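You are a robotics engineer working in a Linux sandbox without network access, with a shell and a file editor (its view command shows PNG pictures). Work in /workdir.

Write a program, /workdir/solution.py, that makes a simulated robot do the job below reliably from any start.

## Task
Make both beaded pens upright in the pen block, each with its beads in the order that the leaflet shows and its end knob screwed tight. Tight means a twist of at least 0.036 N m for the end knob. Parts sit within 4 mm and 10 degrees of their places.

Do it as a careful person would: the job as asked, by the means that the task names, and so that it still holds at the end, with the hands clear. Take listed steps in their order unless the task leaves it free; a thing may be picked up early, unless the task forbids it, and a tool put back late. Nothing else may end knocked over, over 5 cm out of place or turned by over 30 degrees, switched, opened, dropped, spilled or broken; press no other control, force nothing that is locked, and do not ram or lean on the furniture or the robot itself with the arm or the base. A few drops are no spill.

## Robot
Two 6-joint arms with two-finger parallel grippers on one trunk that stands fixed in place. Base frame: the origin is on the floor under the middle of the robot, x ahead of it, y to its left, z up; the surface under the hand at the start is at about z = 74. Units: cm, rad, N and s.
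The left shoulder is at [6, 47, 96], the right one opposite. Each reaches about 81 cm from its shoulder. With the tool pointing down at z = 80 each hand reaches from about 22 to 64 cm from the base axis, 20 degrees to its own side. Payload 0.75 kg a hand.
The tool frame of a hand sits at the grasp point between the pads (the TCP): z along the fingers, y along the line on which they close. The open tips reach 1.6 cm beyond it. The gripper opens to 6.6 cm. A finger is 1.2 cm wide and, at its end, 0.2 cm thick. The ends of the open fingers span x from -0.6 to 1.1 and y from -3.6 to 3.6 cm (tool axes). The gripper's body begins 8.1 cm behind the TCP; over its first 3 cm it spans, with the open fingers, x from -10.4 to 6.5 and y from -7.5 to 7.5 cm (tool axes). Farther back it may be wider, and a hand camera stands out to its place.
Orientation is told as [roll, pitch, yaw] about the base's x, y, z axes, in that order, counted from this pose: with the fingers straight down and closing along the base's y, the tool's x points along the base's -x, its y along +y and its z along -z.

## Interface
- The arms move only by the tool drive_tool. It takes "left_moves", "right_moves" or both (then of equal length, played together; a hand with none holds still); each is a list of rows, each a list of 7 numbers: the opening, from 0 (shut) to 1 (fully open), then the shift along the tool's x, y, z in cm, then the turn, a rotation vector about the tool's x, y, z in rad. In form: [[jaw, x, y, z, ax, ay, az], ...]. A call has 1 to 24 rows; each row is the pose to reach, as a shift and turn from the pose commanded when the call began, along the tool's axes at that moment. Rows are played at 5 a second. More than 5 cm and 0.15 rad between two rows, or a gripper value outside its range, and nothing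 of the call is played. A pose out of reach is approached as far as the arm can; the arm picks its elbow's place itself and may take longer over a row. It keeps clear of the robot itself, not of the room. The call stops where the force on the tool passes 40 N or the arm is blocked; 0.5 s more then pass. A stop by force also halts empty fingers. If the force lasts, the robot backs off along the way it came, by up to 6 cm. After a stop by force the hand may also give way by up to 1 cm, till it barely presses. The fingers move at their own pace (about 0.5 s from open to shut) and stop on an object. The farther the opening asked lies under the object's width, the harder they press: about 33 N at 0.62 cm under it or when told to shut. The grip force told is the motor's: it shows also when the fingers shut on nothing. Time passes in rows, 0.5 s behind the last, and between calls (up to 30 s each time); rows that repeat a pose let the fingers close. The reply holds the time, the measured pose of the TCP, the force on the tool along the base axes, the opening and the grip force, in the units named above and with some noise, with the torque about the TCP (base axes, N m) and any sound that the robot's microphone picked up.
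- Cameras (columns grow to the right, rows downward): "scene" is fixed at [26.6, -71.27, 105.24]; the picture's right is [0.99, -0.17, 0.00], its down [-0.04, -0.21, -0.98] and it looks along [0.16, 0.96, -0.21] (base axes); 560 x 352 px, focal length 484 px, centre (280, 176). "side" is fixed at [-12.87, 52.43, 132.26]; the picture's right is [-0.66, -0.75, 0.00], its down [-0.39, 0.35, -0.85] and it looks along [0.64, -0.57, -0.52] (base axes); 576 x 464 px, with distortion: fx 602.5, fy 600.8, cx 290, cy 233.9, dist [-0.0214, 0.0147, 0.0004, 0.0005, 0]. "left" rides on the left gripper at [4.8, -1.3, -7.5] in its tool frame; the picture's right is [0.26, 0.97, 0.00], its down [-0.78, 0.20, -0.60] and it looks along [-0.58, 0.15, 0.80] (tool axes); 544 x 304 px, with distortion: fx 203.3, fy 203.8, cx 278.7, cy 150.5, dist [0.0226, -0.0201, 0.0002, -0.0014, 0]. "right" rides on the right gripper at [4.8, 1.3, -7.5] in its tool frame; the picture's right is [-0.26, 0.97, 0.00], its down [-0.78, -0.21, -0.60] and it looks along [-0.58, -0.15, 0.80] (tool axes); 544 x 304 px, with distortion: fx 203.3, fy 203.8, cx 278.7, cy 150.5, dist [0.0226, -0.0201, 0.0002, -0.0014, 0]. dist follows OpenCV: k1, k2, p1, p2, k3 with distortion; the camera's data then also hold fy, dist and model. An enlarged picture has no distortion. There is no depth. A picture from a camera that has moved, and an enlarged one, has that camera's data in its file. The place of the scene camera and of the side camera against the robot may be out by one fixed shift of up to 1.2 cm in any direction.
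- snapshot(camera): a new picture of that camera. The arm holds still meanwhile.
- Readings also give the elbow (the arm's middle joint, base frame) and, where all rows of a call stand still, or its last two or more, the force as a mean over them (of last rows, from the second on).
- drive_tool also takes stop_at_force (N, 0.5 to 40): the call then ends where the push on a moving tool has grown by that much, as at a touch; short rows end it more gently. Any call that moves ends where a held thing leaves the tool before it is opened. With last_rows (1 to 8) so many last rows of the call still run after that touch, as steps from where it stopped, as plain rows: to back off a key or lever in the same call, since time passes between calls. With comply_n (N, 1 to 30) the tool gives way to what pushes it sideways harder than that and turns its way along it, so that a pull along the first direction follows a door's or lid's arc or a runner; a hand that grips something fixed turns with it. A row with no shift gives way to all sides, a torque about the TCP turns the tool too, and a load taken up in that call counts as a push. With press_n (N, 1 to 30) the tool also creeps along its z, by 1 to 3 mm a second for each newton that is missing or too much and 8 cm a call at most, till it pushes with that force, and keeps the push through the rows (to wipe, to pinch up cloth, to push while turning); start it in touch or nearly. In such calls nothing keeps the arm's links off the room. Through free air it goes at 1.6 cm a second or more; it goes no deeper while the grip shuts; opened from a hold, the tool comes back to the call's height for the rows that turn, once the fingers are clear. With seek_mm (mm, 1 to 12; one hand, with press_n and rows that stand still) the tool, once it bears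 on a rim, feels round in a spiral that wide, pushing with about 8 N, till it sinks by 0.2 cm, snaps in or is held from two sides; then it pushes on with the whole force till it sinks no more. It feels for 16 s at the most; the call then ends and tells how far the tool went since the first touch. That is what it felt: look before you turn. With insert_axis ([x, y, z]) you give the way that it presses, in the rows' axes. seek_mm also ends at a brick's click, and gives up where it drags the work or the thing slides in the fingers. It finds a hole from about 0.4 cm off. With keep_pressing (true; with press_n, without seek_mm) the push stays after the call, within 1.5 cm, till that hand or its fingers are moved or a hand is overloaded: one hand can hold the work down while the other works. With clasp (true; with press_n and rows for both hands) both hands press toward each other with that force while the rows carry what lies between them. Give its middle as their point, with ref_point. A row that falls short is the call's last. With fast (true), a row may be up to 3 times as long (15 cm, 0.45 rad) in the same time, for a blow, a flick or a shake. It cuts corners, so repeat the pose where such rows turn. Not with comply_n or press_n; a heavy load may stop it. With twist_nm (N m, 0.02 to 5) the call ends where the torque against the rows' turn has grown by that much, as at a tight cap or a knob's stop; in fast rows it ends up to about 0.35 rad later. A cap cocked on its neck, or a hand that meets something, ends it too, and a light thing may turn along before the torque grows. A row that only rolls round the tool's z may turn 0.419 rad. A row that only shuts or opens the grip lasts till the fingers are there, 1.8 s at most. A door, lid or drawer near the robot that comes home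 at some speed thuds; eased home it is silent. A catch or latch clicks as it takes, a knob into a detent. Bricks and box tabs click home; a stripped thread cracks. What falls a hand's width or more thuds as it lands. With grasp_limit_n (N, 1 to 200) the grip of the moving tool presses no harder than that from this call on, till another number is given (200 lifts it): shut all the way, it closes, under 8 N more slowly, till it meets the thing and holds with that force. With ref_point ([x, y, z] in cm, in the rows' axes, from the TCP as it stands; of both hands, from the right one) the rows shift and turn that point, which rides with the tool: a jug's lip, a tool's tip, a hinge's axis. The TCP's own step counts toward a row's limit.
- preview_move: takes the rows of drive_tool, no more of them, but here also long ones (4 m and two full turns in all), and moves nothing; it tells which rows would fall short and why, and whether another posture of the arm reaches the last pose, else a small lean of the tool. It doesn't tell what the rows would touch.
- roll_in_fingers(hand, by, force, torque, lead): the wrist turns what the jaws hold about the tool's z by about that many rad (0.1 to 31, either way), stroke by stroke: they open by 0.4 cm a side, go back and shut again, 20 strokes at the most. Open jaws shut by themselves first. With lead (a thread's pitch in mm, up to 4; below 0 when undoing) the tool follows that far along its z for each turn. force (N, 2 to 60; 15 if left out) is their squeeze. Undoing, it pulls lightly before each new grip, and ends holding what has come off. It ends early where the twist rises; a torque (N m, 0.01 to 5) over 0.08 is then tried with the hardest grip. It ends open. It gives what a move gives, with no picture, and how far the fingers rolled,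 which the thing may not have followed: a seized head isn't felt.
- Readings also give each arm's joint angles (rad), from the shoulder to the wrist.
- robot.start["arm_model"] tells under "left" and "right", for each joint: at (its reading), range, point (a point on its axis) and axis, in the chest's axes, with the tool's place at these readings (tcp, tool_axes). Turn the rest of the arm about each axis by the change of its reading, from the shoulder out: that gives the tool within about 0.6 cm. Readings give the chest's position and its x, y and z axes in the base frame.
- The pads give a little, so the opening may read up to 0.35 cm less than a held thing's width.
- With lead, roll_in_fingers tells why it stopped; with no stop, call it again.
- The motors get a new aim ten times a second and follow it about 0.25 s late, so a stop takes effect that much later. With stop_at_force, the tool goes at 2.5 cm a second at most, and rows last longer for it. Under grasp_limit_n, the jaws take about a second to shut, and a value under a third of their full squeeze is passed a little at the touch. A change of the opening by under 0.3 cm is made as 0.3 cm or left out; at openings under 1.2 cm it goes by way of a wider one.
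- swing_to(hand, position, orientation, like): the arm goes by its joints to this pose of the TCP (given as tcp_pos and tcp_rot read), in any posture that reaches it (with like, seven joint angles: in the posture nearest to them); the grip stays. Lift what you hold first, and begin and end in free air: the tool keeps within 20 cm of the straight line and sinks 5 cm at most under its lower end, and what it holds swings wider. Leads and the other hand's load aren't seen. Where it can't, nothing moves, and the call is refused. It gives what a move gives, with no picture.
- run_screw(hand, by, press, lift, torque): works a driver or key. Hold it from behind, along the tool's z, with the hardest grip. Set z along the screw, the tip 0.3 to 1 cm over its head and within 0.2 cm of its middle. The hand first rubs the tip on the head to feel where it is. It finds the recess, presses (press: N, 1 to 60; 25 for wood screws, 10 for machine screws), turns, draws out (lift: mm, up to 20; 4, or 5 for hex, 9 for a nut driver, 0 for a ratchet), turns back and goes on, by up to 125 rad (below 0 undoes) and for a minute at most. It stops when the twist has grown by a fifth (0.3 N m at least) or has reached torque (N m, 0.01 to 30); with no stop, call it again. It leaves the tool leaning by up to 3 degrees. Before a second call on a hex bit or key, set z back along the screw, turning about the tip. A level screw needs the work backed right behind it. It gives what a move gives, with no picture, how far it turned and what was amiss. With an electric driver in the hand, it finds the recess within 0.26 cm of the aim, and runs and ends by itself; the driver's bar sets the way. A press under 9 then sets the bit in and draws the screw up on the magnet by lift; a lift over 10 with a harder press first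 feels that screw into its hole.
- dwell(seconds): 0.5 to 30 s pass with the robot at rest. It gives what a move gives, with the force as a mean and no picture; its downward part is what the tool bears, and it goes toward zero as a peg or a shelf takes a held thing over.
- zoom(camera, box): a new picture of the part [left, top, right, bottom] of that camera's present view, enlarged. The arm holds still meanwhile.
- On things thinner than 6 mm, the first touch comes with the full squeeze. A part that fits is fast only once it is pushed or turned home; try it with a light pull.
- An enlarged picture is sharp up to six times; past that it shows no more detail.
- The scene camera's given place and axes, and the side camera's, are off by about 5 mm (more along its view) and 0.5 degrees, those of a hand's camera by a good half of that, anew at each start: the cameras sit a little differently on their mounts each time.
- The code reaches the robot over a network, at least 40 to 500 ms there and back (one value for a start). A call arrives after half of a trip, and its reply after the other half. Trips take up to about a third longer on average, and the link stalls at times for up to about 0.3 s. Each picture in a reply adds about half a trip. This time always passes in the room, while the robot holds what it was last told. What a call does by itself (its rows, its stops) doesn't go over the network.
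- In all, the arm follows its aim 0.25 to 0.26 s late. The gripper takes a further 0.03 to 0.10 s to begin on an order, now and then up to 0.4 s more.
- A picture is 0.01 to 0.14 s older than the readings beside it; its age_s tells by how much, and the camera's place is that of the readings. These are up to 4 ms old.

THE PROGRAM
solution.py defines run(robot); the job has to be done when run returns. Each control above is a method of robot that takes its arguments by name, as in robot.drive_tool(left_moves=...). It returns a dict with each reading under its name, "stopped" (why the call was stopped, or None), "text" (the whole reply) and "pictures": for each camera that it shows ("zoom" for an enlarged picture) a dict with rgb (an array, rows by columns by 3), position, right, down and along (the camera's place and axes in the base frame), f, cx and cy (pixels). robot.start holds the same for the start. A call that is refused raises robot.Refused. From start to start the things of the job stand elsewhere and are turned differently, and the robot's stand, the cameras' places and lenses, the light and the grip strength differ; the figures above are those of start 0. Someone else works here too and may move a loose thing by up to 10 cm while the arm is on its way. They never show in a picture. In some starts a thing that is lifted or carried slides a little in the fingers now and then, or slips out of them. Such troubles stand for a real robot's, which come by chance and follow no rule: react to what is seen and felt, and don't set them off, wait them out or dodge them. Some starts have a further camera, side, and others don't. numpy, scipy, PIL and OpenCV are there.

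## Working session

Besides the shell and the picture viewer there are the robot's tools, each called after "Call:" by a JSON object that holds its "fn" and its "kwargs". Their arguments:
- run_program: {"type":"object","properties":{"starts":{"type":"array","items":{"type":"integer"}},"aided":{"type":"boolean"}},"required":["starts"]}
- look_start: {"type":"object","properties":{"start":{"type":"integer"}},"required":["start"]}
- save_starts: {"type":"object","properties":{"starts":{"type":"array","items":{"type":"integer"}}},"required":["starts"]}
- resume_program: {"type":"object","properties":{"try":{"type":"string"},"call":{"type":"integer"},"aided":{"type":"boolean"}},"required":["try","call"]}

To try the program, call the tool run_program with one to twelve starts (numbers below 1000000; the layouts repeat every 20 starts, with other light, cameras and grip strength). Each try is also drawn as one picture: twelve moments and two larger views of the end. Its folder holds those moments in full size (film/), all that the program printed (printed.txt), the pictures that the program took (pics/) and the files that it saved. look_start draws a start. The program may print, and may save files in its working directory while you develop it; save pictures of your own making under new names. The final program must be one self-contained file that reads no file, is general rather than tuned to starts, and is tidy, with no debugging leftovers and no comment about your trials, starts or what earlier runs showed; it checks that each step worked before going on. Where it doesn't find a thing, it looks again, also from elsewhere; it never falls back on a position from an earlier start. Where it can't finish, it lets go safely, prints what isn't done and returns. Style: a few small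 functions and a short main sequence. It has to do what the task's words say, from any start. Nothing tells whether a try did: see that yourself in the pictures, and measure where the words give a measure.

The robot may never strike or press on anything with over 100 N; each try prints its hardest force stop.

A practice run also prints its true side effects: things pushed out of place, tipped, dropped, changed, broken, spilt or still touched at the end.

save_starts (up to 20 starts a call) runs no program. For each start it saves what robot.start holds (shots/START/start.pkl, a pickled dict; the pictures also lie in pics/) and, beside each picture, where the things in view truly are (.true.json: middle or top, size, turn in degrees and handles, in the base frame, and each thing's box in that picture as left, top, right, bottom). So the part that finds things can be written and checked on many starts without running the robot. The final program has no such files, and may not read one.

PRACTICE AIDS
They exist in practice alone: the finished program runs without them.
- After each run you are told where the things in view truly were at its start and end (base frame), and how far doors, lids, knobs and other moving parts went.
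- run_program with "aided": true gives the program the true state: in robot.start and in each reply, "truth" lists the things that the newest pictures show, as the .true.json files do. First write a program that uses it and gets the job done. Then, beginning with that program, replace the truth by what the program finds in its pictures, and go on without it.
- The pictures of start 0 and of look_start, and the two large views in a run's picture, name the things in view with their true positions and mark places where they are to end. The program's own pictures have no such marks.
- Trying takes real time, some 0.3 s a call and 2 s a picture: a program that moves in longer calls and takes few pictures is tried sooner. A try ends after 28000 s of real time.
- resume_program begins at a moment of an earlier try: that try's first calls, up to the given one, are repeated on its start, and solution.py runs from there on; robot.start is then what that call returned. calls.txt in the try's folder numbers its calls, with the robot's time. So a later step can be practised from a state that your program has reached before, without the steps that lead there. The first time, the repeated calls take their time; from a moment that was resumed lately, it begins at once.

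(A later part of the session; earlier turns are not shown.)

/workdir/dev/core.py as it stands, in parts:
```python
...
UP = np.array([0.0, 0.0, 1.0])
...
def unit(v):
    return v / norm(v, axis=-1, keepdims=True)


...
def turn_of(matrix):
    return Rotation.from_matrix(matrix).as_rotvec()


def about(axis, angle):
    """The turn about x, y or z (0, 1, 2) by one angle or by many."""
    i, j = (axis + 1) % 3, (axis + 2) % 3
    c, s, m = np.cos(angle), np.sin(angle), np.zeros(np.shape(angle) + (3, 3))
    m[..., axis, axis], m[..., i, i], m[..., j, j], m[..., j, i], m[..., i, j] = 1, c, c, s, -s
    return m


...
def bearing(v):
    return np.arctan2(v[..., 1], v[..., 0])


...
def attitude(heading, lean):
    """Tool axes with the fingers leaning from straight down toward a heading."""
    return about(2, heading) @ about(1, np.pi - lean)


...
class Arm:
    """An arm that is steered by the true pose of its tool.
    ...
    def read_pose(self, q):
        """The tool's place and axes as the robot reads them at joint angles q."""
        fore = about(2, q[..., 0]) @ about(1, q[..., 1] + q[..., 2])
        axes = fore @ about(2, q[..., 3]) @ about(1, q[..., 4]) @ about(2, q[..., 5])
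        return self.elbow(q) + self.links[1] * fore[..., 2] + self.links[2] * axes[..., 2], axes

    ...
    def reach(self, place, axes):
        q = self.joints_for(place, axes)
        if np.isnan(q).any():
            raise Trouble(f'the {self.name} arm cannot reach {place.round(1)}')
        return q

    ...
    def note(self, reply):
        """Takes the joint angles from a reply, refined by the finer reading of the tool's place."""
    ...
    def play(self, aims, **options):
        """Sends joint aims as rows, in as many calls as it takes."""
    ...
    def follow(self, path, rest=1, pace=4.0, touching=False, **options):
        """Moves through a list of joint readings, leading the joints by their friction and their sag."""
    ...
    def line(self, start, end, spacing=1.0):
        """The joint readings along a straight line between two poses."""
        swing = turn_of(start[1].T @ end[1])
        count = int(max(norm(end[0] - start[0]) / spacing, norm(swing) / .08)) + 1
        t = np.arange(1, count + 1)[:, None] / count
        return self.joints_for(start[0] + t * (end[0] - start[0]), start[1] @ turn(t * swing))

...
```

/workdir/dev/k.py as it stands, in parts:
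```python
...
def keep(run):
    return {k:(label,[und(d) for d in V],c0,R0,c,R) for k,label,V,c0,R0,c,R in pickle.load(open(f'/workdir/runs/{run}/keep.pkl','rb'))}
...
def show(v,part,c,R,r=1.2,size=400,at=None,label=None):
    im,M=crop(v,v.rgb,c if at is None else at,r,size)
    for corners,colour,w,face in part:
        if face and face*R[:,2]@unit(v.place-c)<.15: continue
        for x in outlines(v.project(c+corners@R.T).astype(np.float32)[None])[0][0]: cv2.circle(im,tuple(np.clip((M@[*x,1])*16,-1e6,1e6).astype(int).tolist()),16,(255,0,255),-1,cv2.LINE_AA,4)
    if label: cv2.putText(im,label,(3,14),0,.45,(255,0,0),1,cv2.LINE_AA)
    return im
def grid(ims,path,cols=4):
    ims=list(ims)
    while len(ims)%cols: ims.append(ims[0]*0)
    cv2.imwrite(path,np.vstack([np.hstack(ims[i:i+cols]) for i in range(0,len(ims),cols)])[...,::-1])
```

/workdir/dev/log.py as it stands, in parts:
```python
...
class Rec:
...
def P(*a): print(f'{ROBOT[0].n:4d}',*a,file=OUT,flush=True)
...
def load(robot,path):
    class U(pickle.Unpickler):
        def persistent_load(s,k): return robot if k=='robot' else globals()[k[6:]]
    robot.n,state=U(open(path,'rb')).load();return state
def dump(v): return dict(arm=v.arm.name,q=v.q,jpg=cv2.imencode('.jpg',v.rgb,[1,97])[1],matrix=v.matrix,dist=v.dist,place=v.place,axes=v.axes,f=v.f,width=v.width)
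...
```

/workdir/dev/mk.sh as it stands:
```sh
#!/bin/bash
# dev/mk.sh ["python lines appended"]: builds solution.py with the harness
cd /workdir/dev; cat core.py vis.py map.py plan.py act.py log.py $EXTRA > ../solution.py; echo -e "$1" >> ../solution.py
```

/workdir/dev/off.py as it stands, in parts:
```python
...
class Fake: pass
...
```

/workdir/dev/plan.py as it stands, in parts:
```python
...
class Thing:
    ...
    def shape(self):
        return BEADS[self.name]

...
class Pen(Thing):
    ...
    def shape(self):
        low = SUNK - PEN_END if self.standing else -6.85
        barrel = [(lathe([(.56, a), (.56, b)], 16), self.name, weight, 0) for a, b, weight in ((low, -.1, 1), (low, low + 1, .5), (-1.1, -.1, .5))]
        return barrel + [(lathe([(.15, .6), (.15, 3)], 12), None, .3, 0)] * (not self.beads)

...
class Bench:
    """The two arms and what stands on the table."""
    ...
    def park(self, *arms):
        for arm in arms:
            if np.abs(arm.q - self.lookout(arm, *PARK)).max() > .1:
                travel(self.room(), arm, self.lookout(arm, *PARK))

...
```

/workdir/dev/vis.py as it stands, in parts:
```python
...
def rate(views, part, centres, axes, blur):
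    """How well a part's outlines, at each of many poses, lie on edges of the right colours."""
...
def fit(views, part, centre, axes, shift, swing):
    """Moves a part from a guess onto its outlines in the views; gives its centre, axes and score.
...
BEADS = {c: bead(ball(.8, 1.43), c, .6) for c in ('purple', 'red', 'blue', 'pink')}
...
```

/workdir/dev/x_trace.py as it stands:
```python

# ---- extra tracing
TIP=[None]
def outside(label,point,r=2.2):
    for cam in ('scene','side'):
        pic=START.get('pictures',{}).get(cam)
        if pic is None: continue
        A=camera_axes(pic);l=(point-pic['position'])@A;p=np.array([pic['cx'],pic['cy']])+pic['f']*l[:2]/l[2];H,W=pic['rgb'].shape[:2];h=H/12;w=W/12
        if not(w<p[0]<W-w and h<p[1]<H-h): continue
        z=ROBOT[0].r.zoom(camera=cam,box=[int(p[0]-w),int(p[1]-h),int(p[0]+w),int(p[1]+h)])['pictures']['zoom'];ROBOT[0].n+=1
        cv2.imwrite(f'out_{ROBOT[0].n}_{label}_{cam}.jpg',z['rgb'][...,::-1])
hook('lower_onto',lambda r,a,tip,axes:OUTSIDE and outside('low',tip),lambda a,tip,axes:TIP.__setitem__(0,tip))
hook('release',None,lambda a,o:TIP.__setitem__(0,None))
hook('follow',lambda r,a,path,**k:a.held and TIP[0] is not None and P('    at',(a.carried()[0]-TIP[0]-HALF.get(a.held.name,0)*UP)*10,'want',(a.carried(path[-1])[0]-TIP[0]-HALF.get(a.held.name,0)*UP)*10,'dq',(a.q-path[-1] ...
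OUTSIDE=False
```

```bash
cd /workdir; cat runs/030_start0/log.txt; ls runs/030_start0; python -c "
import cv2,glob,numpy as np
cv2.imwrite('v/a.jpg',np.hstack([cv2.resize(cv2.imread(f),None,fx=400/cv2.imread(f).shape[0],fy=400/cv2.imread(f).shape[0]) for f in glob.glob('runs/030_start0/out_*')]))"
```

```text
 201 == 17 t=0 thread teal pen
 206   #0 yellow [ 57.33 -14.89  74.8 ] moved [0.02 0.01 0.03] tilt 1 sc [1.09 1.08] body [0.66 0.62]
 212   grip r [ 57.04 -15.01  75.88] lean 0.45 w 1.65 F [-9.2 -8.2  2.7]
 213   picked yellow bead [0.23 0.   1.08]
 218   #2 held hold [ 0.13 -0.    1.09] was [0.23 0.   1.08] turned 1.4 sc 0.97 w 1.65
 218   #3 hover_over_rod [51.33 -2.38 90.88] moved [-0.36 -0.45 -0.04] tilt 0 sc [0.83 0.76]
 219     at [-0.39  0.4  22.48] want [-0. -0. 14.] dq [  1.14 -18.9   11.44  -1.3   -9.83   1.85] F [14.9, 14.8, 0.8]
 220     at [-0.57  0.48 15.06] want [-0. -0.  9.] dq [ 1.69 -7.65 -4.54 -1.67  6.65  1.85] F [-6.3, -6.8, 0.8]
 221     at [ 0.97 -1.    8.02] want [-0.  -0.   5.5] dq [-3.78 -4.71  1.22  5.56 -0.54 -5.85] F [0.0, 0.8, 2.6]
 222     at [-0.31  0.59  3.33] want [-0. -0.  3.] dq [ 0.45 -0.23 -0.39  1.87 -0.59 -2.35] F [-1.9, -2.6, 1.3]
 222   lowered [-0.31  0.59 10.78] mm
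 225     at [0.76 1.23 2.68] want [-0. -0. -4.] dq [  0.76  -3.44 -13.69  -0.59   9.3   -3.75] F [1.5, 2.1, 3.4]
 226     at [  1.31   1.68 -19.5 ] want [ -0.   -0.  -20.9] dq [  1.64   5.74 -14.07  -4.5    4.55   6.86] F [0.6, 0.7, 3.7]
 227   #5 check_through [51.46 -2.22 90.9 ] moved [ 0.   -0.01 -0.12] tilt 0 sc [0.59]
 228     at [ -0.98   0.52 -66.2 ] want [ -0.81  -0.   -68.5 ] dq [ 0.46 -4.44  1.61  1.18 -1.04 -2.45] F [2.0, 0.4, 4.1]
 228   release yellow bead [51.24 -2.32 85.  ] r [50.96 -2.54 86.04] lean 0.45 w 1.65 F [2.  0.4 4.1]
 232   #6 end [51.25 -2.42 84.03] moved [ 0.01 -0.1   0.06] tilt 2 sc [0.62]
 232 END t=402
calls.txt
ck_17.pkl
film
film.png
keep.pkl
log.txt
out_223_low_scene.jpg
out_224_low_side.jpg
pics
printed.txt
sheet0.jpg
solution.py
```

View /workdir/v/a.jpg

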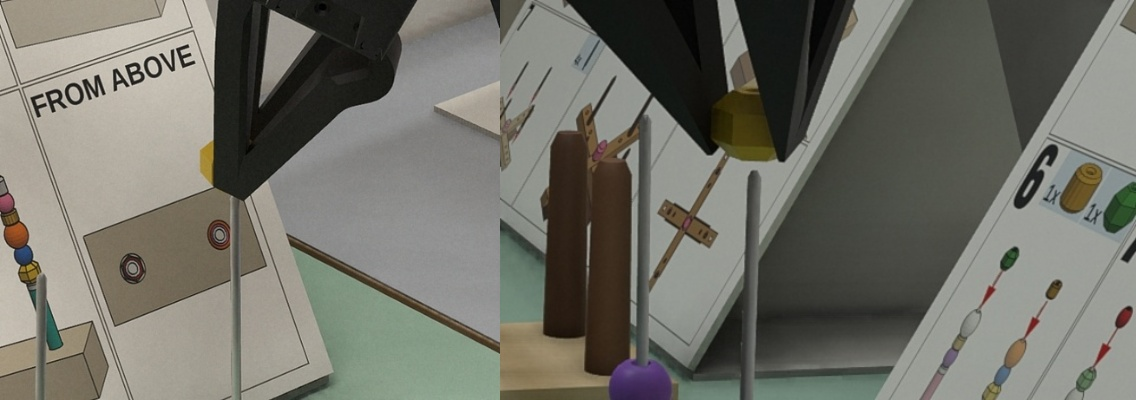

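```bash
cd /workdir; cat > dev/x_fric.py <<'E'

def run(robot):
    robot=ROBOT[0]=Rec(robot);B=Bench(robot);D=[]
    seed=int(robot.start['left_tcp_pos'][0]*100);rng=np.random.default_rng(seed)
    arm=B.arms[seed%2];B.park(B.arms[1-seed%2])
    for place,lean in (((52,2,96),.45),((38,8,96),.45),((36,8,97),0)):
        place=np.array(place)*[1,arm.side,1.]
        arm.follow([arm.reach(place,attitude(bearing(place-arm.shoulder),lean))],rest=3)
        base=arm.aim.copy();rows=[]
        amp=np.array([9,30,17,12,12,10])/1000;per=np.array([17,29,23,19,21,15])
        for k in range(60):
            tri=2/np.pi*np.arcsin(np.sin(2*np.pi*k/per))
            arm.play([base+amp*tri]*2)
            rows.append((arm.aim.copy(),arm.q.copy(),np.array(arm.reply[arm.name+'_joint angles']),np.array(arm.reply[arm.name+'_tcp_pos']),np.array(arm.reply[arm.name+'_ft_force'])))
        D.append(rows)
    pickle.dump(D,open('fric.pkl','wb'))
E
EXTRA=x_fric.py dev/mk.sh
```

```text
(no output)
```

Call:
{"fn": "run_program", "kwargs": {"starts": [0,5,8]}}

```text
start 0: the program ran to its end; ended at 188 s after 184 calls; force stops 0; side effects: none; picture: runs/031_start0/film.png
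truly, at the start (base frame, cm): pen block middle [53.7, 4.7, 75.9], turned 89.0 degrees; round bead middle [42.9, -4.3, 74.7], turned -89.0 degrees; spacer bead middle [38.3, -11.9, 75.8], turned -93.0 degrees; large bead middle [41.1, 8.9, 75.0], turned 41.0 degrees; faceted bead middle [52.2, -8.2, 74.9], turned 163.0 degrees; round bead middle [58.3, -4.9, 74.7], turned -77.0 degrees; pen blank middle [37.4, 23.5, 76.2], turned -84.0 degrees; faceted bead middle [57.0, -14.8, 74.7], turned 14.0 degrees; round bead middle [44.7, -18.4, 75.6], turned 156.0 degrees; large bead middle [35.8, 11.9, 75.0], turned -59.0 degrees; spacer bead middle [48.3, -12.3, 75.8], turned -93.0 degrees; round bead middle [36.7, 5.2, 74.7], turned -139.0 degrees; pen blank middle [38.0, 18.0, 76.2], turned -84.0 degrees; end knob middle [54.0, 16.0, 74.7], turned 14.0 degrees; end knob middle [45.9, 9.1, 74.7], turned -143.0 degrees; spindle knob middle [40.9, 36.5, 75.1], turned -90.0 degrees
truly, at the end (base frame, cm): pen block middle [53.7, 4.7, 75.9], turned 89.0 degrees; round bead middle [42.9, -4.3, 74.7], turned -89.0 degrees; spacer bead middle [38.3, -11.9, 75.8], turned -93.0 degrees; large bead middle [41.1, 8.9, 75.0], turned 41.0 degrees; faceted bead middle [52.2, -8.2, 74.9], turned 163.0 degrees; round bead middle [58.3, -4.9, 74.7], turned -77.0 degrees; pen blank middle [37.4, 23.5, 76.2], turned -84.0 degrees; faceted bead middle [57.0, -14.8, 74.7], turned 14.0 degrees; round bead middle [44.7, -18.4, 75.6], turned 156.0 degrees; large bead middle [35.8, 11.9, 75.0], turned -59.0 degrees; spacer bead middle [48.3, -12.3, 75.8], turned -93.0 degrees; round bead middle [36.7, 5.2, 74.7], turned -139.0 degrees; pen blank middle [38.0, 18.0, 76.2], turned -84.0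 degrees; end knob middle [54.0, 16.0, 74.7], turned 14.0 degrees; end knob middle [45.9, 9.1, 74.7], turned -143.0 degrees; bead board middle [43.2, -14.7, 74.9], turned -93.0 degrees

start 5: the program ran to its end; ended at 217 s after 184 calls; force stops 0; side effects: none; picture: runs/031_start5/film.png
truly, at the start (base frame, cm): pen block middle [42.8, -10.8, 75.9], turned -89.0 degrees; round bead middle [48.9, -17.7, 74.7], turned 68.0 degrees; spacer bead middle [40.9, -22.4, 75.8], turned -90.0 degrees; large bead middle [30.6, -10.3, 75.0], turned -145.0 degrees; faceted bead middle [36.2, -4.4, 74.7], turned -131.0 degrees; round bead middle [32.3, -27.3, 74.7], turned 169.0 degrees; pen blank middle [43.4, 10.0, 76.2], turned -99.0 degrees; faceted bead middle [50.7, -26.2, 75.6], turned -122.0 degrees; round bead middle [35.3, -14.6, 74.7], turned -149.0 degrees; large bead middle [51.6, -9.4, 75.0], turned -140.0 degrees; spacer bead middle [50.9, -22.4, 75.8], turned -90.0 degrees; round bead middle [61.0, -25.7, 74.7], turned -78.0 degrees; pen blank middle [42.5, 4.4, 76.2], turned -99.0 degrees; end knob middle [29.4, -6.4, 74.7], turned 83.0 degrees; end knob middle [36.6, -8.4, 74.7], turned -83.0 degrees; pen rest middle [46.0, 6.7, 75.0], turned -99.0 degrees
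truly, at the end (base frame, cm): pen block middle [42.8, -10.8, 75.9], turned -89.0 degrees; round bead middle [48.9, -17.7, 74.7], turned 68.0 degrees; spacer bead middle [40.9, -22.4, 75.8], turned -90.0 degrees; large bead middle [30.6, -10.3, 75.0], turned -145.0 degrees; faceted bead middle [36.2, -4.4, 74.7], turned -131.0 degrees; round bead middle [32.3, -27.3, 74.7], turned 169.0 degrees; pen blank middle [43.4, 10.0, 76.2], turned -99.0 degrees; faceted bead middle [50.7, -26.2, 75.6], turned -122.0 degrees; round bead middle [35.3, -14.6, 74.7], turned -149.0 degrees; large bead middle [51.6, -9.4, 75.0], turned -140.0 degrees; spacer bead middle [50.9, -22.4, 75.8], turned -90.0 degrees; round bead middle [61.0, -25.7, 74.7], turned -78.0 degrees; pen blank middle [42.5, 4.4, 76.2], turned -99.0 degrees; end knob middle [29.4, -6.4, 74.7], turned 83.0 degrees; end knob middle [36.6, -8.4, 74.7], turned -83.0 degrees; pen rest middle [46.0, 6.7, 75.0], turned -99.0 degrees

start 8: the program ran to its end; ended at 215 s after 184 calls; force stops 0; side effects: none; picture: runs/031_start8/film.png
truly, at the start (base frame, cm): pen block middle [40.0, -12.6, 75.9], turned -9.0 degrees; round bead middle [35.6, -38.4, 74.7], turned 88.0 degrees; spacer bead middle [37.0, -27.8, 75.8], turned -91.0 degrees; large bead middle [55.3, -13.7, 75.0], turned 133.0 degrees; faceted bead middle [50.6, -20.0, 74.7], turned -126.0 degrees; round bead middle [30.2, -23.5, 74.7], turned -177.0 degrees; pen blank middle [47.7, 6.9, 76.2], turned -72.0 degrees; faceted bead middle [54.3, -20.0, 74.7], turned -16.0 degrees; round bead middle [43.9, -22.2, 74.7], turned 31.0 degrees; large bead middle [30.8, -20.1, 75.0], turned 172.0 degrees; spacer bead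 middle [47.0, -28.0, 75.8], turned -91.0 degrees; round bead middle [29.6, -33.1, 75.6], turned 67.0 degrees; pen blank middle [49.5, 1.6, 76.2], turned -72.0 degrees; end knob middle [49.5, 15.5, 74.7], turned -136.0 degrees; end knob middle [46.2, -20.6, 74.7], turned 76.0 degrees; yarn peg middle [48.6, 21.7, 79.2], turned -90.0 degrees
truly, at the end (base frame, cm): pen block middle [40.0, -12.6, 75.9], turned -9.0 degrees; round bead middle [35.6, -38.4, 74.7], turned 88.0 degrees; spacer bead middle [37.0, -27.8, 75.8], turned -91.0 degrees; large bead middle [55.3, -13.7, 75.0], turned 133.0 degrees; faceted bead middle [50.6, -20.0, 74.7], turned -126.0 degrees; round bead middle [30.2, -23.5, 74.7], turned -177.0 degrees; pen blank middle [47.7, 6.9, 76.2], turned -72.0 degrees; faceted bead middle [54.3, -20.0, 74.7], turned -16.0 degrees; round bead middle [43.9, -22.2, 74.7], turned 31.0 degrees; large bead middle [30.8, -20.1, 75.0], turned 172.0 degrees; spacer bead middle [47.0, -28.0, 75.8], turned -91.0 degrees; round bead middle [29.6, -33.1, 75.6], turned 67.0 degrees; pen blank middle [49.5, 1.6, 76.2], turned -72.0 degrees; end knob middle [49.5, 15.5, 74.7], turned -136.0 degrees; end knob middle [46.2, -20.6, 74.7], turned 76.0 degrees; pen rest middle [51.6, 5.2, 75.0], turned -72.0 degrees
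```

```bash
cd /workdir; cat > /tmp/a.py <<'E'
import pickle,numpy as np,cv2
W=260;H=200;rows=[]
for s in (0,5,8):
    for D in pickle.load(open(f'/workdir/runs/031_start{s}/fric.pkl','rb')):
        A=np.array([d[0] for d in D])*1000;Q=np.array([d[1] for d in D])*1000;row=[]
        for j in range(6):
            im=np.full((H,W,3),255,np.uint8);x=A[:,j]-A[0,j];y=Q[:,j]-A[:,j];sx=(W/2-10)/np.abs(x).max();sy=H/2/[8,30,20,10,12,10][j]
            cv2.line(im,(0,H//2),(W,H//2),(200,200,200));P=np.c_[W/2+x*sx,H/2-y*sy].astype(int)
            for k in range(1,len(P)): cv2.line(im,tuple(P[k-1].tolist()),tuple(P[k].tolist()),(255,0,0) if x[k]>x[k-1] else (0,0,255),1,cv2.LINE_AA);cv2.circle(im,tuple(P[k].tolist()),2,(0,0,0),-1)
            cv2.putText(im,f's{s} j{j} {y[3:].min():.1f}..{y[3:].max():.1f}',(2,12),0,.45,(0,0,0));cv2.rectangle(im,(0,0),(W,H),(0,0,0));row.append(im)
        rows.append(np.hstack(row));print(s,np.round(A[0]/1000,2))
cv2.imwrite('/workdir/v/a.png',np.vstack(rows[:6]))
cv2.imwrite('/workdir/v/b.png',np.vstack(rows[6:]))
E
dev/py /tmp/a.py
```

```text
0 [ 0.77  0.81  0.72 -0.    1.16 -0.  ]
0 [ 0.89  0.24  1.65 -0.01  0.79  0.  ]
0 [ 0.92  0.49  1.17 -0.    1.49  0.01]
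5 [ 0.77  0.81  0.72  0.    1.16 -0.  ]
5 [ 0.89  0.23  1.65 -0.01  0.79  0.  ]
5 [ 0.92  0.49  1.17 -0.    1.48  0.  ]
8 [ 0.77  0.81  0.72 -0.    1.16 -0.  ]
8 [ 0.89  0.24  1.65  0.    0.79 -0.  ]
8 [ 0.92  0.49  1.17 -0.    1.48  0.  ]
```

View /workdir/v/a.png

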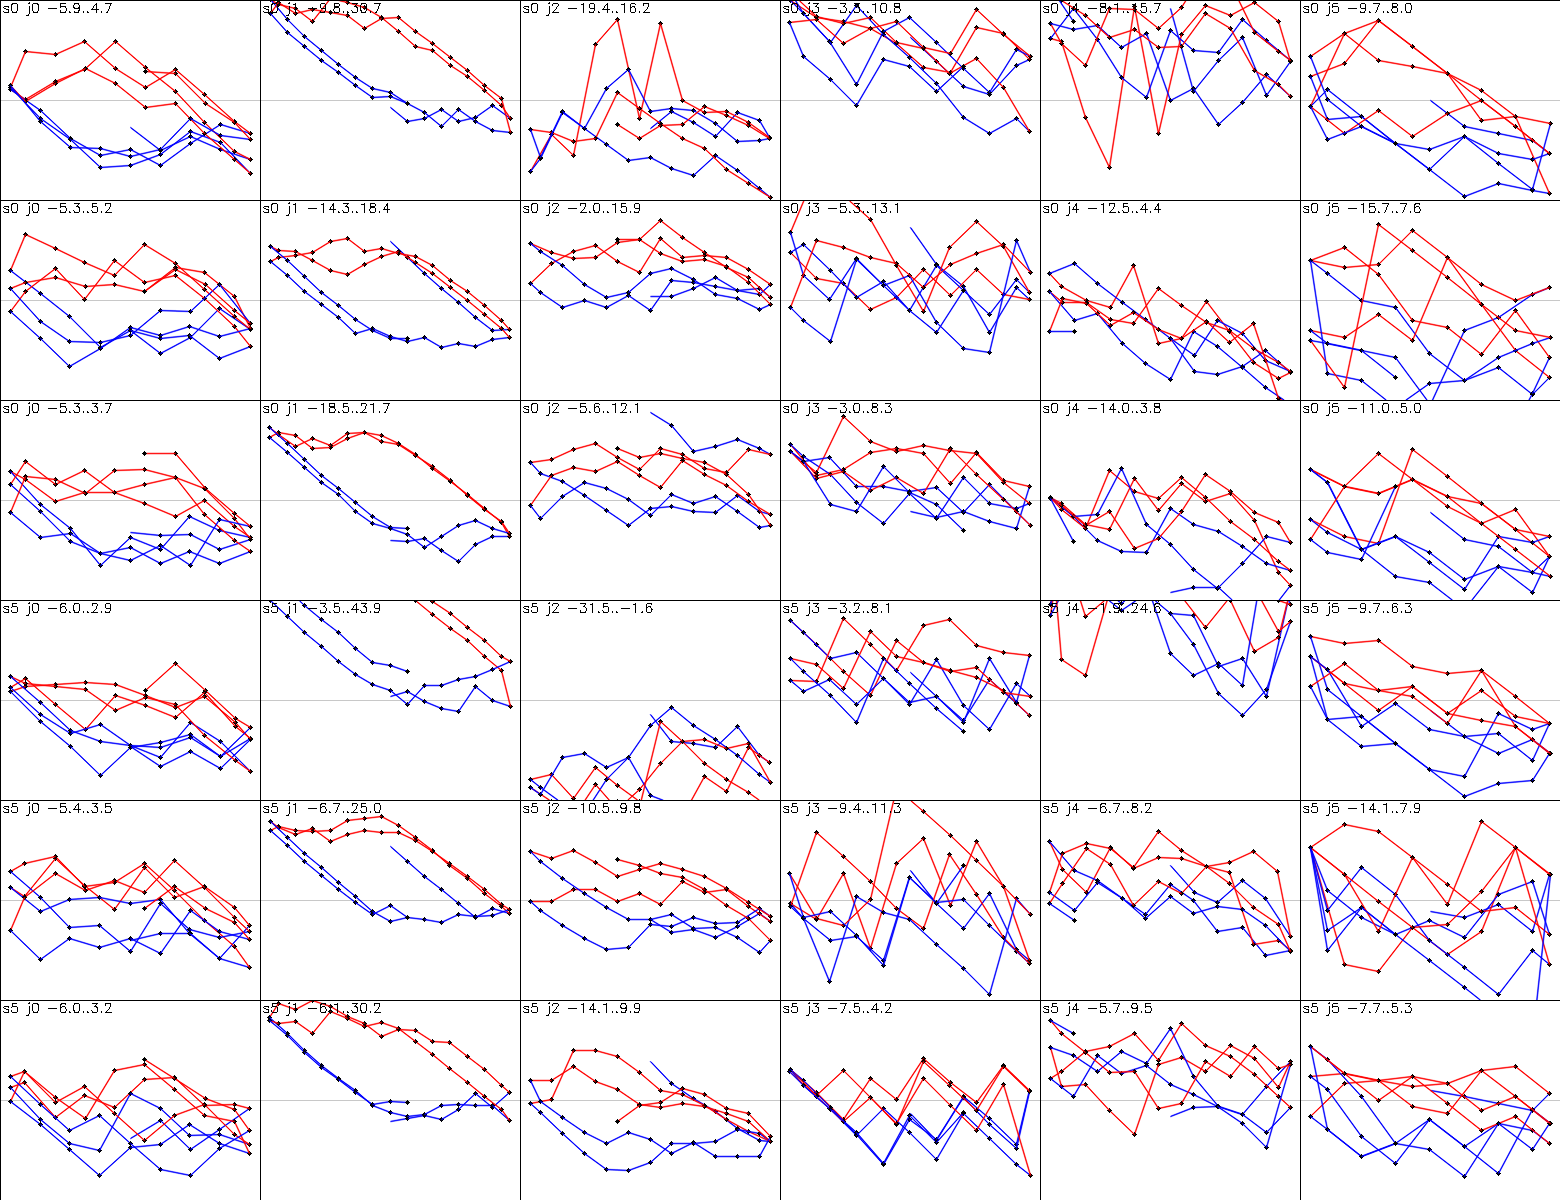

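```bash
cd /workdir; cat > /tmp/a.py <<'E'
exec(open('/workdir/dev/k.py').read())
np.set_printoptions(precision=1,linewidth=220,formatter={'float':lambda x:'%5.1f'%x})
r=Fake();r.start=pickle.load(open(f'shots/0/start.pkl','rb'));arm=Arm(r,'left')
DD=pickle.load(open(f'/workdir/runs/031_start0/fric.pkl','rb'))
for D in DD[:2]:
    A=np.array([d[0] for d in D]);Q=np.array([d[1] for d in D]);J=np.array([np.delete(d[2],2) for d in D])
    pa,Ra=arm.read_pose(A);pq,Rq=arm.read_pose(Q);F=about(2,A[0,0])
    for k in range(8,36): print((A[k]-A[k-1])*1e3,(Q[k]-Q[k-1])*1e3,'miss mm',(pq[k]-pa[k])@F*10,'rot',turn_of(Rq[k]@Ra[k].T)@F*1e3)
    print()
E
dev/py /tmp/a.py
```

```text
[ -2.1  -2.1  -3.0  -2.5  -2.3  -2.7] [ -0.2   2.0  -0.8  -7.0  -3.9   0.0] miss mm [ -1.4   2.2   1.1] rot [  4.8   6.2  -2.2]
[ -2.1  -4.1  -3.0  -2.5  -2.3  -2.7] [ -0.1   0.1  -3.1  -2.0  -1.1   0.0] miss mm [ -1.7   3.6  -1.7] rot [  6.4  11.5  -2.6]
[ -2.1  -4.1  -3.0  -2.5  -2.3  -2.7] [ -4.3   0.3  -0.5  -0.1  -5.7  -7.0] miss mm [ -1.6   2.6  -5.2] rot [  7.2  15.0  -0.8]
[ -2.1  -4.1  -3.0  -2.5  -2.3  -2.7] [ -3.1  -0.9  12.4  -1.0 -14.2  -4.0] miss mm [ -2.2   2.3 -12.2] rot [  8.2  21.6  -0.6]
[ -2.1  -4.1  -3.0  -2.5  -2.3   1.3] [ -3.5   0.2 -22.0  -1.9  13.0  -3.0] miss mm [ -1.6   1.5  -9.0] rot [  7.2  22.2   2.0]
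[ -1.1  -4.1  -3.0  -2.5  -2.3   2.7] [ -0.3  -3.0  17.0  -2.1 -21.6   3.0] miss mm [ -1.6   2.1 -15.8] rot [  7.8  24.0   2.6]
[  2.1  -4.1  -3.0  -2.5  -2.3   2.7] [  0.4   0.4  -8.1  -0.9   3.7   0.0] miss mm [ -1.8   1.3 -17.3] rot [  8.3  29.5   3.3]
[  2.1  -4.1  -3.0   1.3  -2.3   2.7] [ -0.1   0.1 -25.1  -0.0   6.8   0.0] miss mm [  0.4  -0.4 -12.4] rot [  5.6  20.8   3.5]
[  2.1  -4.1  -3.0   2.5  -1.1   2.7] [  0.8  -1.1   1.2  -0.3  -0.8   0.0] miss mm [ -0.3  -1.8 -16.0] rot [  1.6  28.4   4.5]
[  2.1  -4.1  -3.0   2.5   2.3   2.7] [  2.6  -2.5 -10.5   6.2   5.9   4.0] miss mm [  0.4  -0.8 -14.5] rot [  5.7  26.0   4.0]
[  2.1  -4.1   1.5   2.5   2.3   2.7] [  0.8  -2.8   4.1  -0.3  -1.5   2.0] miss mm [  0.7  -2.2 -16.0] rot [  2.5  26.2   3.1]
[  2.1  -4.1   3.0   2.5   2.3   1.3] [  3.9 -11.1  12.1   0.3  -2.3   1.0] miss mm [  0.0  -1.5 -14.6] rot [ -0.0  23.8   5.1]
[  2.1  -4.1   3.0   2.5   2.3  -2.7] [  3.6  -0.3  -0.2  -0.1  -0.1   5.0] miss mm [  1.0  -1.0 -15.6] rot [  0.8  22.1  -0.4]
[  2.1  -4.1   3.0   2.5   2.3  -2.7] [  1.4  -2.9  -0.1  -0.9  10.3  -3.0] miss mm [  0.1  -2.0 -15.9] rot [ -2.9  28.2  -1.0]
[ -1.1  -2.1   3.0   2.5   2.3  -2.7] [ -0.2  -0.4  -0.3   1.0  -0.1   2.0] miss mm [  1.1  -1.7 -15.4] rot [ -2.3  24.3  -4.3]
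[ -2.1   4.1   3.0   2.5   2.3  -2.7] [  0.0  -2.1   3.4   4.0   2.0   0.0] miss mm [  1.0  -0.1 -11.5] rot [  0.4  18.2  -4.4]
[ -2.1   4.1   3.0   1.3   2.3  -2.7] [ -0.1  -0.8   0.8  -0.0   6.3   0.0] miss mm [  0.6   1.0  -7.8] rot [  0.3  15.1  -4.9]
[ -2.1   4.1   3.0  -2.5   2.3  -2.7] [ -3.5  -0.1   1.7   1.9  -0.3  -4.0] miss mm [  1.2   0.9  -4.4] rot [  4.1   7.0  -4.9]
[ -2.1   4.1   3.0  -2.5   2.3  -2.7] [ -0.6  -0.1   6.9   0.4  -0.1 -10.0] miss mm [  1.0   2.4  -3.0] rot [  3.9   4.3   3.4]
[ -2.1   4.1   3.0  -2.5  -1.1   1.3] [  0.0   0.1   0.0  -4.0  -0.0   3.0] miss mm [  1.3   3.5   0.6] rot [  3.1  -1.5   3.9]
[ -2.1   4.1   3.0  -2.5  -2.3   2.7] [ -3.2   0.7  -0.6  -0.0  -0.0   0.0] miss mm [  1.5   3.3   4.0] rot [  4.5  -6.2   5.4]
[ -2.1   4.1   1.5  -2.5  -2.3   2.7] [ -1.9   3.1  -0.3  -2.0   3.7   0.0] miss mm [  0.8   3.5   4.8] rot [  3.9  -3.0   8.0]
[ -1.1   4.1  -3.0  -2.5  -2.3   2.7] [ -4.0   0.9  -0.2   0.0  -0.7   0.0] miss mm [  0.0   2.2   5.6] rot [  5.4  -1.8   7.6]
[  2.1   4.1  -3.0  -2.5  -2.3   2.7] [ -0.4   1.4  -0.3  -3.1  -7.0   6.0] miss mm [  0.4   0.4   6.8] rot [  6.1  -6.6   2.0]
[  2.1   4.1  -3.0  -2.5  -2.3   2.7] [  0.4  -0.1   1.2  -1.9  -4.7   1.0] miss mm [  0.2  -0.5   8.1] rot [  6.1  -9.1   1.8]
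[  2.1   4.1  -3.0  -2.5  -2.3   2.7] [ -0.1   9.1  -1.0  -0.0  -0.0   2.0] miss mm [ -0.6  -1.5   3.9] rot [  8.3   0.2   0.2]
[  2.1   4.1  -3.0   1.3  -2.3   1.3] [  2.2   0.5   0.1  -0.9  -2.2   2.0] miss mm [ -1.1  -1.8   5.1] rot [  6.4  -0.3  -0.3]
[  2.1   4.1  -3.0   2.5  -2.3  -2.7] [  3.0   1.4   0.2  -0.3  -9.1   0.0] miss mm [ -0.3  -1.8   6.3] rot [  4.7  -6.7  -1.9]

[ -2.1  -2.1  -3.0  -2.5  -2.3  -2.7] [ -0.6   0.4  -0.7  -5.2   1.4   0.0] miss mm [ -1.7   2.3   0.3] rot [  3.3  -1.5  -2.0]
[ -2.1  -4.1  -3.0  -2.5  -2.3  -2.7] [ -4.6   0.5  -2.6   0.1   1.4  -6.0] miss mm [ -2.5   1.4  -2.4] rot [  4.4   7.1  -2.4]
[ -2.1  -4.1  -3.0  -2.5  -2.3  -2.7] [ -1.1  -0.1  -3.3  -5.3  -6.8  -3.0] miss mm [ -1.6   1.6  -4.0] rot [  1.7   6.4   0.0]
[ -2.1  -4.1  -3.0  -2.5  -2.3  -2.7] [ -1.1  -0.9   0.7  -3.7  -2.9  -2.0] miss mm [ -2.5   1.9  -6.9] rot [  0.9  12.7   0.9]
[ -2.1  -4.1  -3.0  -2.5  -2.3   1.3] [ -1.0   0.5  -9.7   0.0   7.1   0.0] miss mm [ -2.3   2.9  -7.6] rot [  2.7  20.0   2.3]
[ -1.1  -4.1  -3.0  -2.5  -2.3   2.7] [ -3.9  -1.5  -0.8  -2.0  -7.3   0.0] miss mm [ -2.0   1.5  -9.3] rot [  2.2  19.8   1.8]
[  2.1  -4.1  -3.0  -2.5  -2.3   2.7] [  0.2  -3.1   0.3   0.1  -1.5   2.0] miss mm [ -3.0   0.9 -11.2] rot [  4.3  24.9  -0.4]
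[  2.1  -4.1  -3.0   1.3  -2.3   2.7] [  0.3  -2.6  -4.2   2.1  -0.6  -2.0] miss mm [ -2.8   0.1 -11.7] rot [  3.0  26.9   1.7]
[  2.1  -4.1  -3.0   2.5  -1.1   2.7] [ -0.4  -5.1  -5.3  -0.1   0.4   0.0] miss mm [ -2.4  -1.5 -10.5] rot [ -0.9  25.2   2.4]
[  2.1  -4.1  -3.0   2.5   2.3   2.7] [  3.5  -0.3  -7.0  -0.1   3.5   4.0] miss mm [ -1.4  -1.2 -11.0] rot [ -2.9  26.2   3.3]
[  2.1  -4.1   1.5   2.5   2.3   2.7] [  1.5  -5.1  -0.3   4.1  -0.2   0.0] miss mm [ -0.5  -1.3  -9.7] rot [ -2.6  21.1   4.6]
[  2.1  -4.1   3.0   2.5   2.3   1.3] [  2.4  -7.3  -0.2  -0.4  -0.0   3.0] miss mm [  0.7  -1.6  -6.6] rot [ -4.7  12.4   4.3]
[  2.1  -4.1   3.0   2.5   2.3  -2.7] [  0.3  -5.0   4.4   7.1   0.3   0.0] miss mm [  0.7  -1.9  -6.6] rot [  0.9  11.0  -1.2]
[  2.1  -4.1   3.0   2.5   2.3  -2.7] [  3.0  -4.8   1.6   0.0   0.0   2.0] miss mm [  1.4  -1.7  -5.5] rot [  0.7   6.7  -3.6]
[ -1.1  -2.1   3.0   2.5   2.3  -2.7] [  0.6  -3.4   5.3   0.2   0.3   2.0] miss mm [  1.2  -1.3  -5.5] rot [  0.6   5.7  -5.5]
[ -2.1   4.1   3.0   2.5   2.3  -2.7] [  0.1  -0.1   0.1   6.0   6.5 -11.0] miss mm [  1.1   0.3  -2.6] rot [  0.1   2.7   3.1]
[ -2.1   4.1   3.0   1.3   2.3  -2.7] [ -0.3  -0.7   8.9  -0.1   0.8   0.0] miss mm [ -0.3   1.1  -2.3] rot [  0.1   2.4   3.0]
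[ -2.1   4.1   3.0  -2.5   2.3  -2.7] [ -2.6   0.2   2.6   2.1  -1.0  -5.0] miss mm [  0.3   1.5   0.1] rot [  3.4  -5.1   3.1]
[ -2.1   4.1   3.0  -2.5   2.3  -2.7] [ -0.4   0.2   2.1  -0.1   1.0  -2.0] miss mm [  0.7   2.7   2.4] rot [  6.1 -11.2   3.5]
[ -2.1   4.1   3.0  -2.5  -1.1   1.3] [ -5.2  -0.4   2.2  -5.1  -0.1   0.0] miss mm [  0.7   0.8   4.9] rot [  3.0 -15.5   2.4]
[ -2.1   4.1   3.0  -2.5  -2.3   2.7] [  0.4   5.5   3.2  -8.9  -0.7   2.0] miss mm [  0.4   1.1   4.0] rot [ -3.3 -12.2   7.5]
[ -2.1   4.1   1.5  -2.5  -2.3   2.7] [ -4.0   1.7  -0.3   2.0  -0.1   2.0] miss mm [  0.5   0.8   5.7] rot [  0.6 -14.3   4.7]
[ -1.1   4.1  -3.0  -2.5  -2.3   2.7] [ -2.6   2.9   1.1   2.1  -1.3  -2.0] miss mm [ -0.8   0.7   4.7] rot [  3.0 -10.5   5.9]
[  2.1   4.1  -3.0  -2.5  -2.3   2.7] [ -0.0   5.1  -0.8  -0.0  -0.2   0.0] miss mm [ -1.7  -0.0   3.3] rot [  4.3  -5.4   5.3]
[  2.1   4.1  -3.0  -2.5  -2.3   2.7] [ -0.1   1.2   0.1  -0.0  -0.3   0.0] miss mm [ -2.9  -0.8   3.5] rot [  5.5  -3.3   4.6]
[  2.1   4.1  -3.0  -2.5  -2.3   2.7] [  3.5   5.4   0.0  -8.9  -6.5   9.0] miss mm [ -3.0  -1.0   2.1] rot [  2.3  -3.2   2.4]
[  2.1   4.1  -3.0   1.3  -2.3   1.3] [  3.8   3.2   0.4  -3.1  -1.8   5.0] miss mm [ -4.0  -0.8   1.3] rot [ -0.2  -0.4   2.2]
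[  2.1   4.1  -3.0   2.5  -2.3  -2.7] [  1.5   6.2  -6.8   0.1  -0.2   2.0] miss mm [ -3.3  -1.4   1.6] rot [ -0.4  -0.1  -1.9]
```

```bash
cd /workdir; cat > dev/x_fric.py <<'E'

def run(robot):
    robot=ROBOT[0]=Rec(robot);B=Bench(robot);D=[]
    arm=B.arms[0];B.park(B.arms[1])
    place=np.array((52,2,96.));R=attitude(bearing(place-arm.shoulder),.45)
    def series(name,n,rows,**o):
        arm.follow([arm.reach(place+UP,R)]);arm.follow([arm.reach(place,R)],rest=3);Q=[arm.q]
        for k in range(n):
            arm.note(robot.drive_tool(left_moves=rows(k),**o));Q.append(arm.q)
        Q=np.array(Q);p=arm.read_pose(Q)[0]@about(2,Q[0,0])
        P(name,'\nelbow',np.diff(Q[:,2])*1e3,'\nj3',np.diff(Q[:,3])*1e3,'\nj0',np.diff(Q[:,0])*1e3,'\nx',np.diff(p[:,0])*10,'\ny',np.diff(p[:,1])*10,'\nz',np.diff(p[:,2])*10)
    np.set_printoptions(precision=1,linewidth=220,formatter={'float':lambda x:'%5.1f'%x})
    z=[1,0,0,0,0,0,0]
    series('zero1',12,lambda k:[z])
    series('zero8',12,lambda k:[z]*8)
    series('tiny',12,lambda k:[[1,0,0,.002*(-1)**k,0,0,0]])
    series('tiny8',12,lambda k:[[1,0,0,.002*(-1)**k,0,0,0]]*8)
    series('small',12,lambda k:[[1,0,0,.03*(-1)**k,0,0,0]]*2)
    series('roll',12,lambda k:[[1,0,0,0,0,0,.1*(-1)**k]]*2)
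    series('out and back',12,lambda k:[[1,0,0,-1,0,0,0],z,z])
    series('out and back slow',12,lambda k:[[1,0,0,-1+.1*i,0,0,0] for i in range(11)]+[z])
E
EXTRA=x_fric.py dev/mk.sh
```

```text
(no output)
```

Call:
{"fn": "run_program", "kwargs": {"starts": [0]}}

```text
start 0: the program ran to its end; ended at 170 s after 113 calls; force stops 0; side effects: none; picture: runs/032_start0/film.png
truly, at the start (base frame, cm): pen block middle [53.7, 4.7, 75.9], turned 89.0 degrees; round bead middle [42.9, -4.3, 74.7], turned -89.0 degrees; spacer bead middle [38.3, -11.9, 75.8], turned -93.0 degrees; large bead middle [41.1, 8.9, 75.0], turned 41.0 degrees; faceted bead middle [52.2, -8.2, 74.9], turned 163.0 degrees; round bead middle [58.3, -4.9, 74.7], turned -77.0 degrees; pen blank middle [37.4, 23.5, 76.2], turned -84.0 degrees; faceted bead middle [57.0, -14.8, 74.7], turned 14.0 degrees; round bead middle [44.7, -18.4, 75.6], turned 156.0 degrees; large bead middle [35.8, 11.9, 75.0], turned -59.0 degrees; spacer bead middle [48.3, -12.3, 75.8], turned -93.0 degrees; round bead middle [36.7, 5.2, 74.7], turned -139.0 degrees; pen blank middle [38.0, 18.0, 76.2], turned -84.0 degrees; end knob middle [54.0, 16.0, 74.7], turned 14.0 degrees; end knob middle [45.9, 9.1, 74.7], turned -143.0 degrees; spindle knob middle [40.9, 36.5, 75.1], turned -90.0 degrees
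truly, at the end (base frame, cm): pen block middle [53.7, 4.7, 75.9], turned 89.0 degrees; round bead middle [42.9, -4.3, 74.7], turned -89.0 degrees; spacer bead middle [38.3, -11.9, 75.8], turned -93.0 degrees; large bead middle [41.1, 8.9, 75.0], turned 41.0 degrees; faceted bead middle [52.2, -8.2, 74.9], turned 163.0 degrees; round bead middle [58.3, -4.9, 74.7], turned -77.0 degrees; pen blank middle [37.4, 23.5, 76.2], turned -84.0 degrees; faceted bead middle [57.0, -14.8, 74.7], turned 14.0 degrees; round bead middle [44.7, -18.4, 75.6], turned 156.0 degrees; large bead middle [35.8, 11.9, 75.0], turned -59.0 degrees; spacer bead middle [48.3, -12.3, 75.8], turned -93.0 degrees; round bead middle [36.7, 5.2, 74.7], turned -139.0 degrees; pen blank middle [38.0, 18.0, 76.2], turned -84.0 degrees; end knob middle [54.0, 16.0, 74.7], turned 14.0 degrees; end knob middle [45.9, 9.1, 74.7], turned -143.0 degrees; leaflet middle [72.2, 4.0, 87.3], turned -90.0 degrees
```

```bash
cd /workdir; cat runs/032_start0/log.txt
```

```text
  15 zero1 
elbow [  0.5  -0.1   0.4   1.1  -0.5   0.2   0.1   0.8  -0.4   1.3   0.0  -0.2] 
j3 [  0.0   0.0   0.0  -0.0   0.1   0.0   0.0  -0.0  -0.0   0.0   0.0  -0.1] 
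j0 [ -0.0   0.1   0.0   0.0   0.2   0.1  -0.0  -0.1   0.0   0.1  -0.0  -0.4] 
x [  0.0   0.1  -0.1  -0.0   0.2  -0.1  -0.0  -0.3   0.0  -0.1  -0.0   0.1] 
y [ -0.0   0.1   0.0   0.0   0.1   0.1   0.0  -0.1  -0.0   0.1   0.0  -0.3] 
z [ -0.3  -0.2  -0.2  -0.2  -0.2  -0.2  -0.2  -0.3  -0.2  -0.2  -0.1  -0.2]
  29 zero8 
elbow [  0.3  -0.1   0.4   0.7   1.3   0.3   0.1  -0.1  -0.2  -0.0  -0.1   0.1] 
j3 [  0.0   0.0   0.0   0.0   0.0   0.0   0.0  -0.0  -0.0  -0.0  -0.0   0.0] 
j0 [ -0.0   0.1  -0.0   0.1   0.1   0.0  -0.0   0.0   0.0  -0.1   0.0   0.1] 
x [ -0.0  -0.0  -0.0   0.0  -0.0  -0.2  -0.0   0.0   0.0   0.2   0.0  -0.1] 
y [  0.0   0.1   0.0   0.1   0.1   0.0   0.0  -0.0  -0.0  -0.1  -0.0   0.1] 
z [  0.5   0.5   0.4   0.5   0.4   0.5   0.4   0.2   0.4   0.4   0.3   0.1]
  43 tiny 
elbow [  0.0   0.7   0.1   0.0   0.7   1.1   0.0   0.1   0.0   0.0   0.9   1.1] 
j3 [ -0.0   0.0   0.5  -0.0  -0.0   0.0   0.0  -0.0  -0.0   0.0  -0.0   0.0] 
j0 [  0.0   0.1  -0.3   0.0  -0.1   0.0   0.0  -0.1   0.0   0.0  -0.1   0.0] 
x [ -0.0  -0.1  -0.1  -0.0  -0.1  -0.0   0.0  -0.1  -0.0   0.0  -0.0  -0.0] 
y [ -0.0   0.1  -0.1  -0.0  -0.1   0.0   0.0  -0.1  -0.0   0.0  -0.1   0.0] 
z [ -0.1  -0.1  -0.0  -0.1   0.0  -0.1   0.0  -0.0  -0.1   0.0  -0.0  -0.0]
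  57 tiny8 
elbow [  0.4  -0.6   2.1   1.5   0.2  -0.1   0.6   0.3  -0.1  -0.0   0.4  -0.1] 
j3 [ -0.0   0.0   0.0   0.0   0.0   0.0  -0.1   0.9   0.0   0.1  -0.0   0.0] 
j0 [  0.0   0.1   0.0   0.0   0.0  -0.0  -0.3  -0.3  -0.0   0.2   0.0  -0.0] 
x [ -0.0   0.2  -0.1  -0.1  -0.1   0.0   0.0   0.0   0.0   0.0  -0.0   0.0] 
y [ -0.0   0.1   0.0   0.0   0.0   0.0  -0.2   0.0   0.0   0.1  -0.0   0.0] 
z [  0.4   0.5  -0.0   0.2   0.1   0.2   0.2   0.2   0.2   0.0   0.2   0.2]
  71 small 
elbow [  0.0   0.1   0.7   0.0   0.1   0.6  -0.0  -0.2   7.4   1.2   0.1   0.1] 
j3 [  0.0  -1.0   0.0   0.0  -0.0   0.0  -0.0  -0.0   0.1  -0.0   0.0  -0.0] 
j0 [  0.0   0.2   0.1   0.0  -0.1  -0.0   0.0  -0.1   0.4  -0.1   0.1  -0.1] 
x [  0.0  -0.1  -0.1   0.0  -0.1  -0.0   0.0   0.1  -0.2  -0.1  -0.1  -0.1] 
y [  0.0  -0.1   0.1   0.0  -0.1   0.0  -0.0  -0.1   0.3  -0.1   0.1  -0.1] 
z [  0.0  -0.0  -0.1   0.0  -0.0  -0.1   0.1   0.2  -2.1  -0.0  -0.0  -0.0]
  85 roll 
elbow [ 10.7  11.6  -1.3  -0.3  -1.4  -3.2  -9.5   7.3  -1.2  -5.7  -0.3   3.4] 
j3 [ -0.1  -1.1   1.2   1.8  -1.9  -1.2   1.2   1.9  -2.0  -0.1  -0.0   0.1] 
j0 [ -0.2  -0.2   0.6  -0.6   0.2  -0.5   0.6  -0.4   0.1  -0.2  -0.0   0.2] 
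x [ -0.2  -0.2  -1.7   0.5   0.8   0.0   1.0  -0.0  -0.3  -0.2   0.7  -0.8] 
y [ -0.1  -0.3   0.6  -0.1  -0.2  -0.6   0.6   0.1  -0.3  -0.1  -0.0   0.1] 
z [ -3.5  -3.6  -0.5   0.4   1.0   0.8   3.4  -2.1  -0.1   1.7   0.3  -1.5]
  99 out and back 
elbow [ 13.0  -2.4  -1.7  -3.3   1.4   8.6  -0.1  -0.0   0.4  -0.1   1.7  -4.9] 
j3 [ -0.1   0.6  -0.1  -0.5   0.0   0.0  -0.0  -0.0   0.0   0.2   0.0  -0.1] 
j0 [ -0.3   0.1  -0.2   0.1   0.1   0.0   0.0   0.0   0.0   0.7   0.1  -0.3] 
x [ -2.2   0.5   0.6  -0.1   0.4  -1.2   0.0   0.0  -0.2   0.8  -0.5   0.2] 
y [ -0.2   0.2  -0.1  -0.0   0.1   0.0  -0.0  -0.0   0.0   0.5   0.1  -0.2] 
z [  7.4   1.0   0.9   0.8  -0.2  -3.2   0.3   0.1   0.1   1.1  -1.2   1.9]
 113 out and back slow 
elbow [ 14.8   1.5   1.0  -3.1 -13.2   8.7   6.2  -6.9   4.9  -6.9   7.1  -8.9] 
j3 [ -0.1  -1.8  -0.2  -0.0  -0.1   0.0  -0.0  -0.0   0.0  -0.1   0.0  -0.0] 
j0 [ -0.2   0.5  -0.7  -0.1  -0.2   0.1  -0.1  -0.0   0.1  -0.2   0.1  -0.1] 
x [ -1.6  -1.2   1.2  -0.7   1.6  -0.9  -0.8   0.6  -0.8   1.4  -1.6   1.2] 
y [ -0.1   0.0  -0.5  -0.1  -0.2   0.1  -0.1  -0.0   0.1  -0.2   0.1  -0.1] 
z [ -5.6  -0.5  -0.3   0.3   0.8  -3.0  -1.6   2.5  -1.9   3.3  -2.7   2.7]
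```

```bash
cd /workdir
cat > /tmp/a.py <<'E'
exec(open('/workdir/dev/k.py').read())
ims=[]
for run,k,n in (('029_start8',18,'purple'),('029_start0',18,'purple'),('029_start5',18,'purple'),('029_start0',25,'yellow'),('029_start5',25,'yellow'),('030_start0',2,'yellow')):
    l,V,c0,R0,c,R=keep(run)[k];v=V[0];ray=unit(c-v.place)
    out=[]
    for d in np.arange(-.4,.41,.1):
        r=fit(V,BEADS[n],c+d*ray,R,.012,.02);out.append(rate(V,BEADS[n],r[0][None],r[1][None],.01)[0])
    print(run,k,(c0-c)@ray,np.array(out))
    im=show(v,BEADS[n],c,R,1.15,530);ims.append((255*(im/255.)**.6).astype(np.uint8))
grid(ims,'/workdir/v/a.jpg',3)
E
dev/py /tmp/a.py
```

```text
029_start8 18 -0.26741792922159174 [0.69 0.67 0.68 0.67 0.67 0.66 0.65 0.63 0.59]
029_start0 18 -0.02942786490540918 [0.6  0.62 0.68 0.73 0.74 0.73 0.7  0.66 0.64]
029_start5 18 -0.0045895493929215036 [0.6  0.63 0.68 0.74 0.77 0.75 0.72 0.7  0.69]
029_start0 25 0.013606420254682398 [0.6  0.65 0.71 0.7  0.74 0.71 0.68 0.66 0.62]
029_start5 25 0.11422101351447538 [0.69 0.72 0.78 0.85 0.88 0.84 0.74 0.68 0.65]
030_start0 2 -0.05246215924808635 [0.64 0.69 0.74 0.74 0.71 0.7  0.71 0.66 0.61]
```

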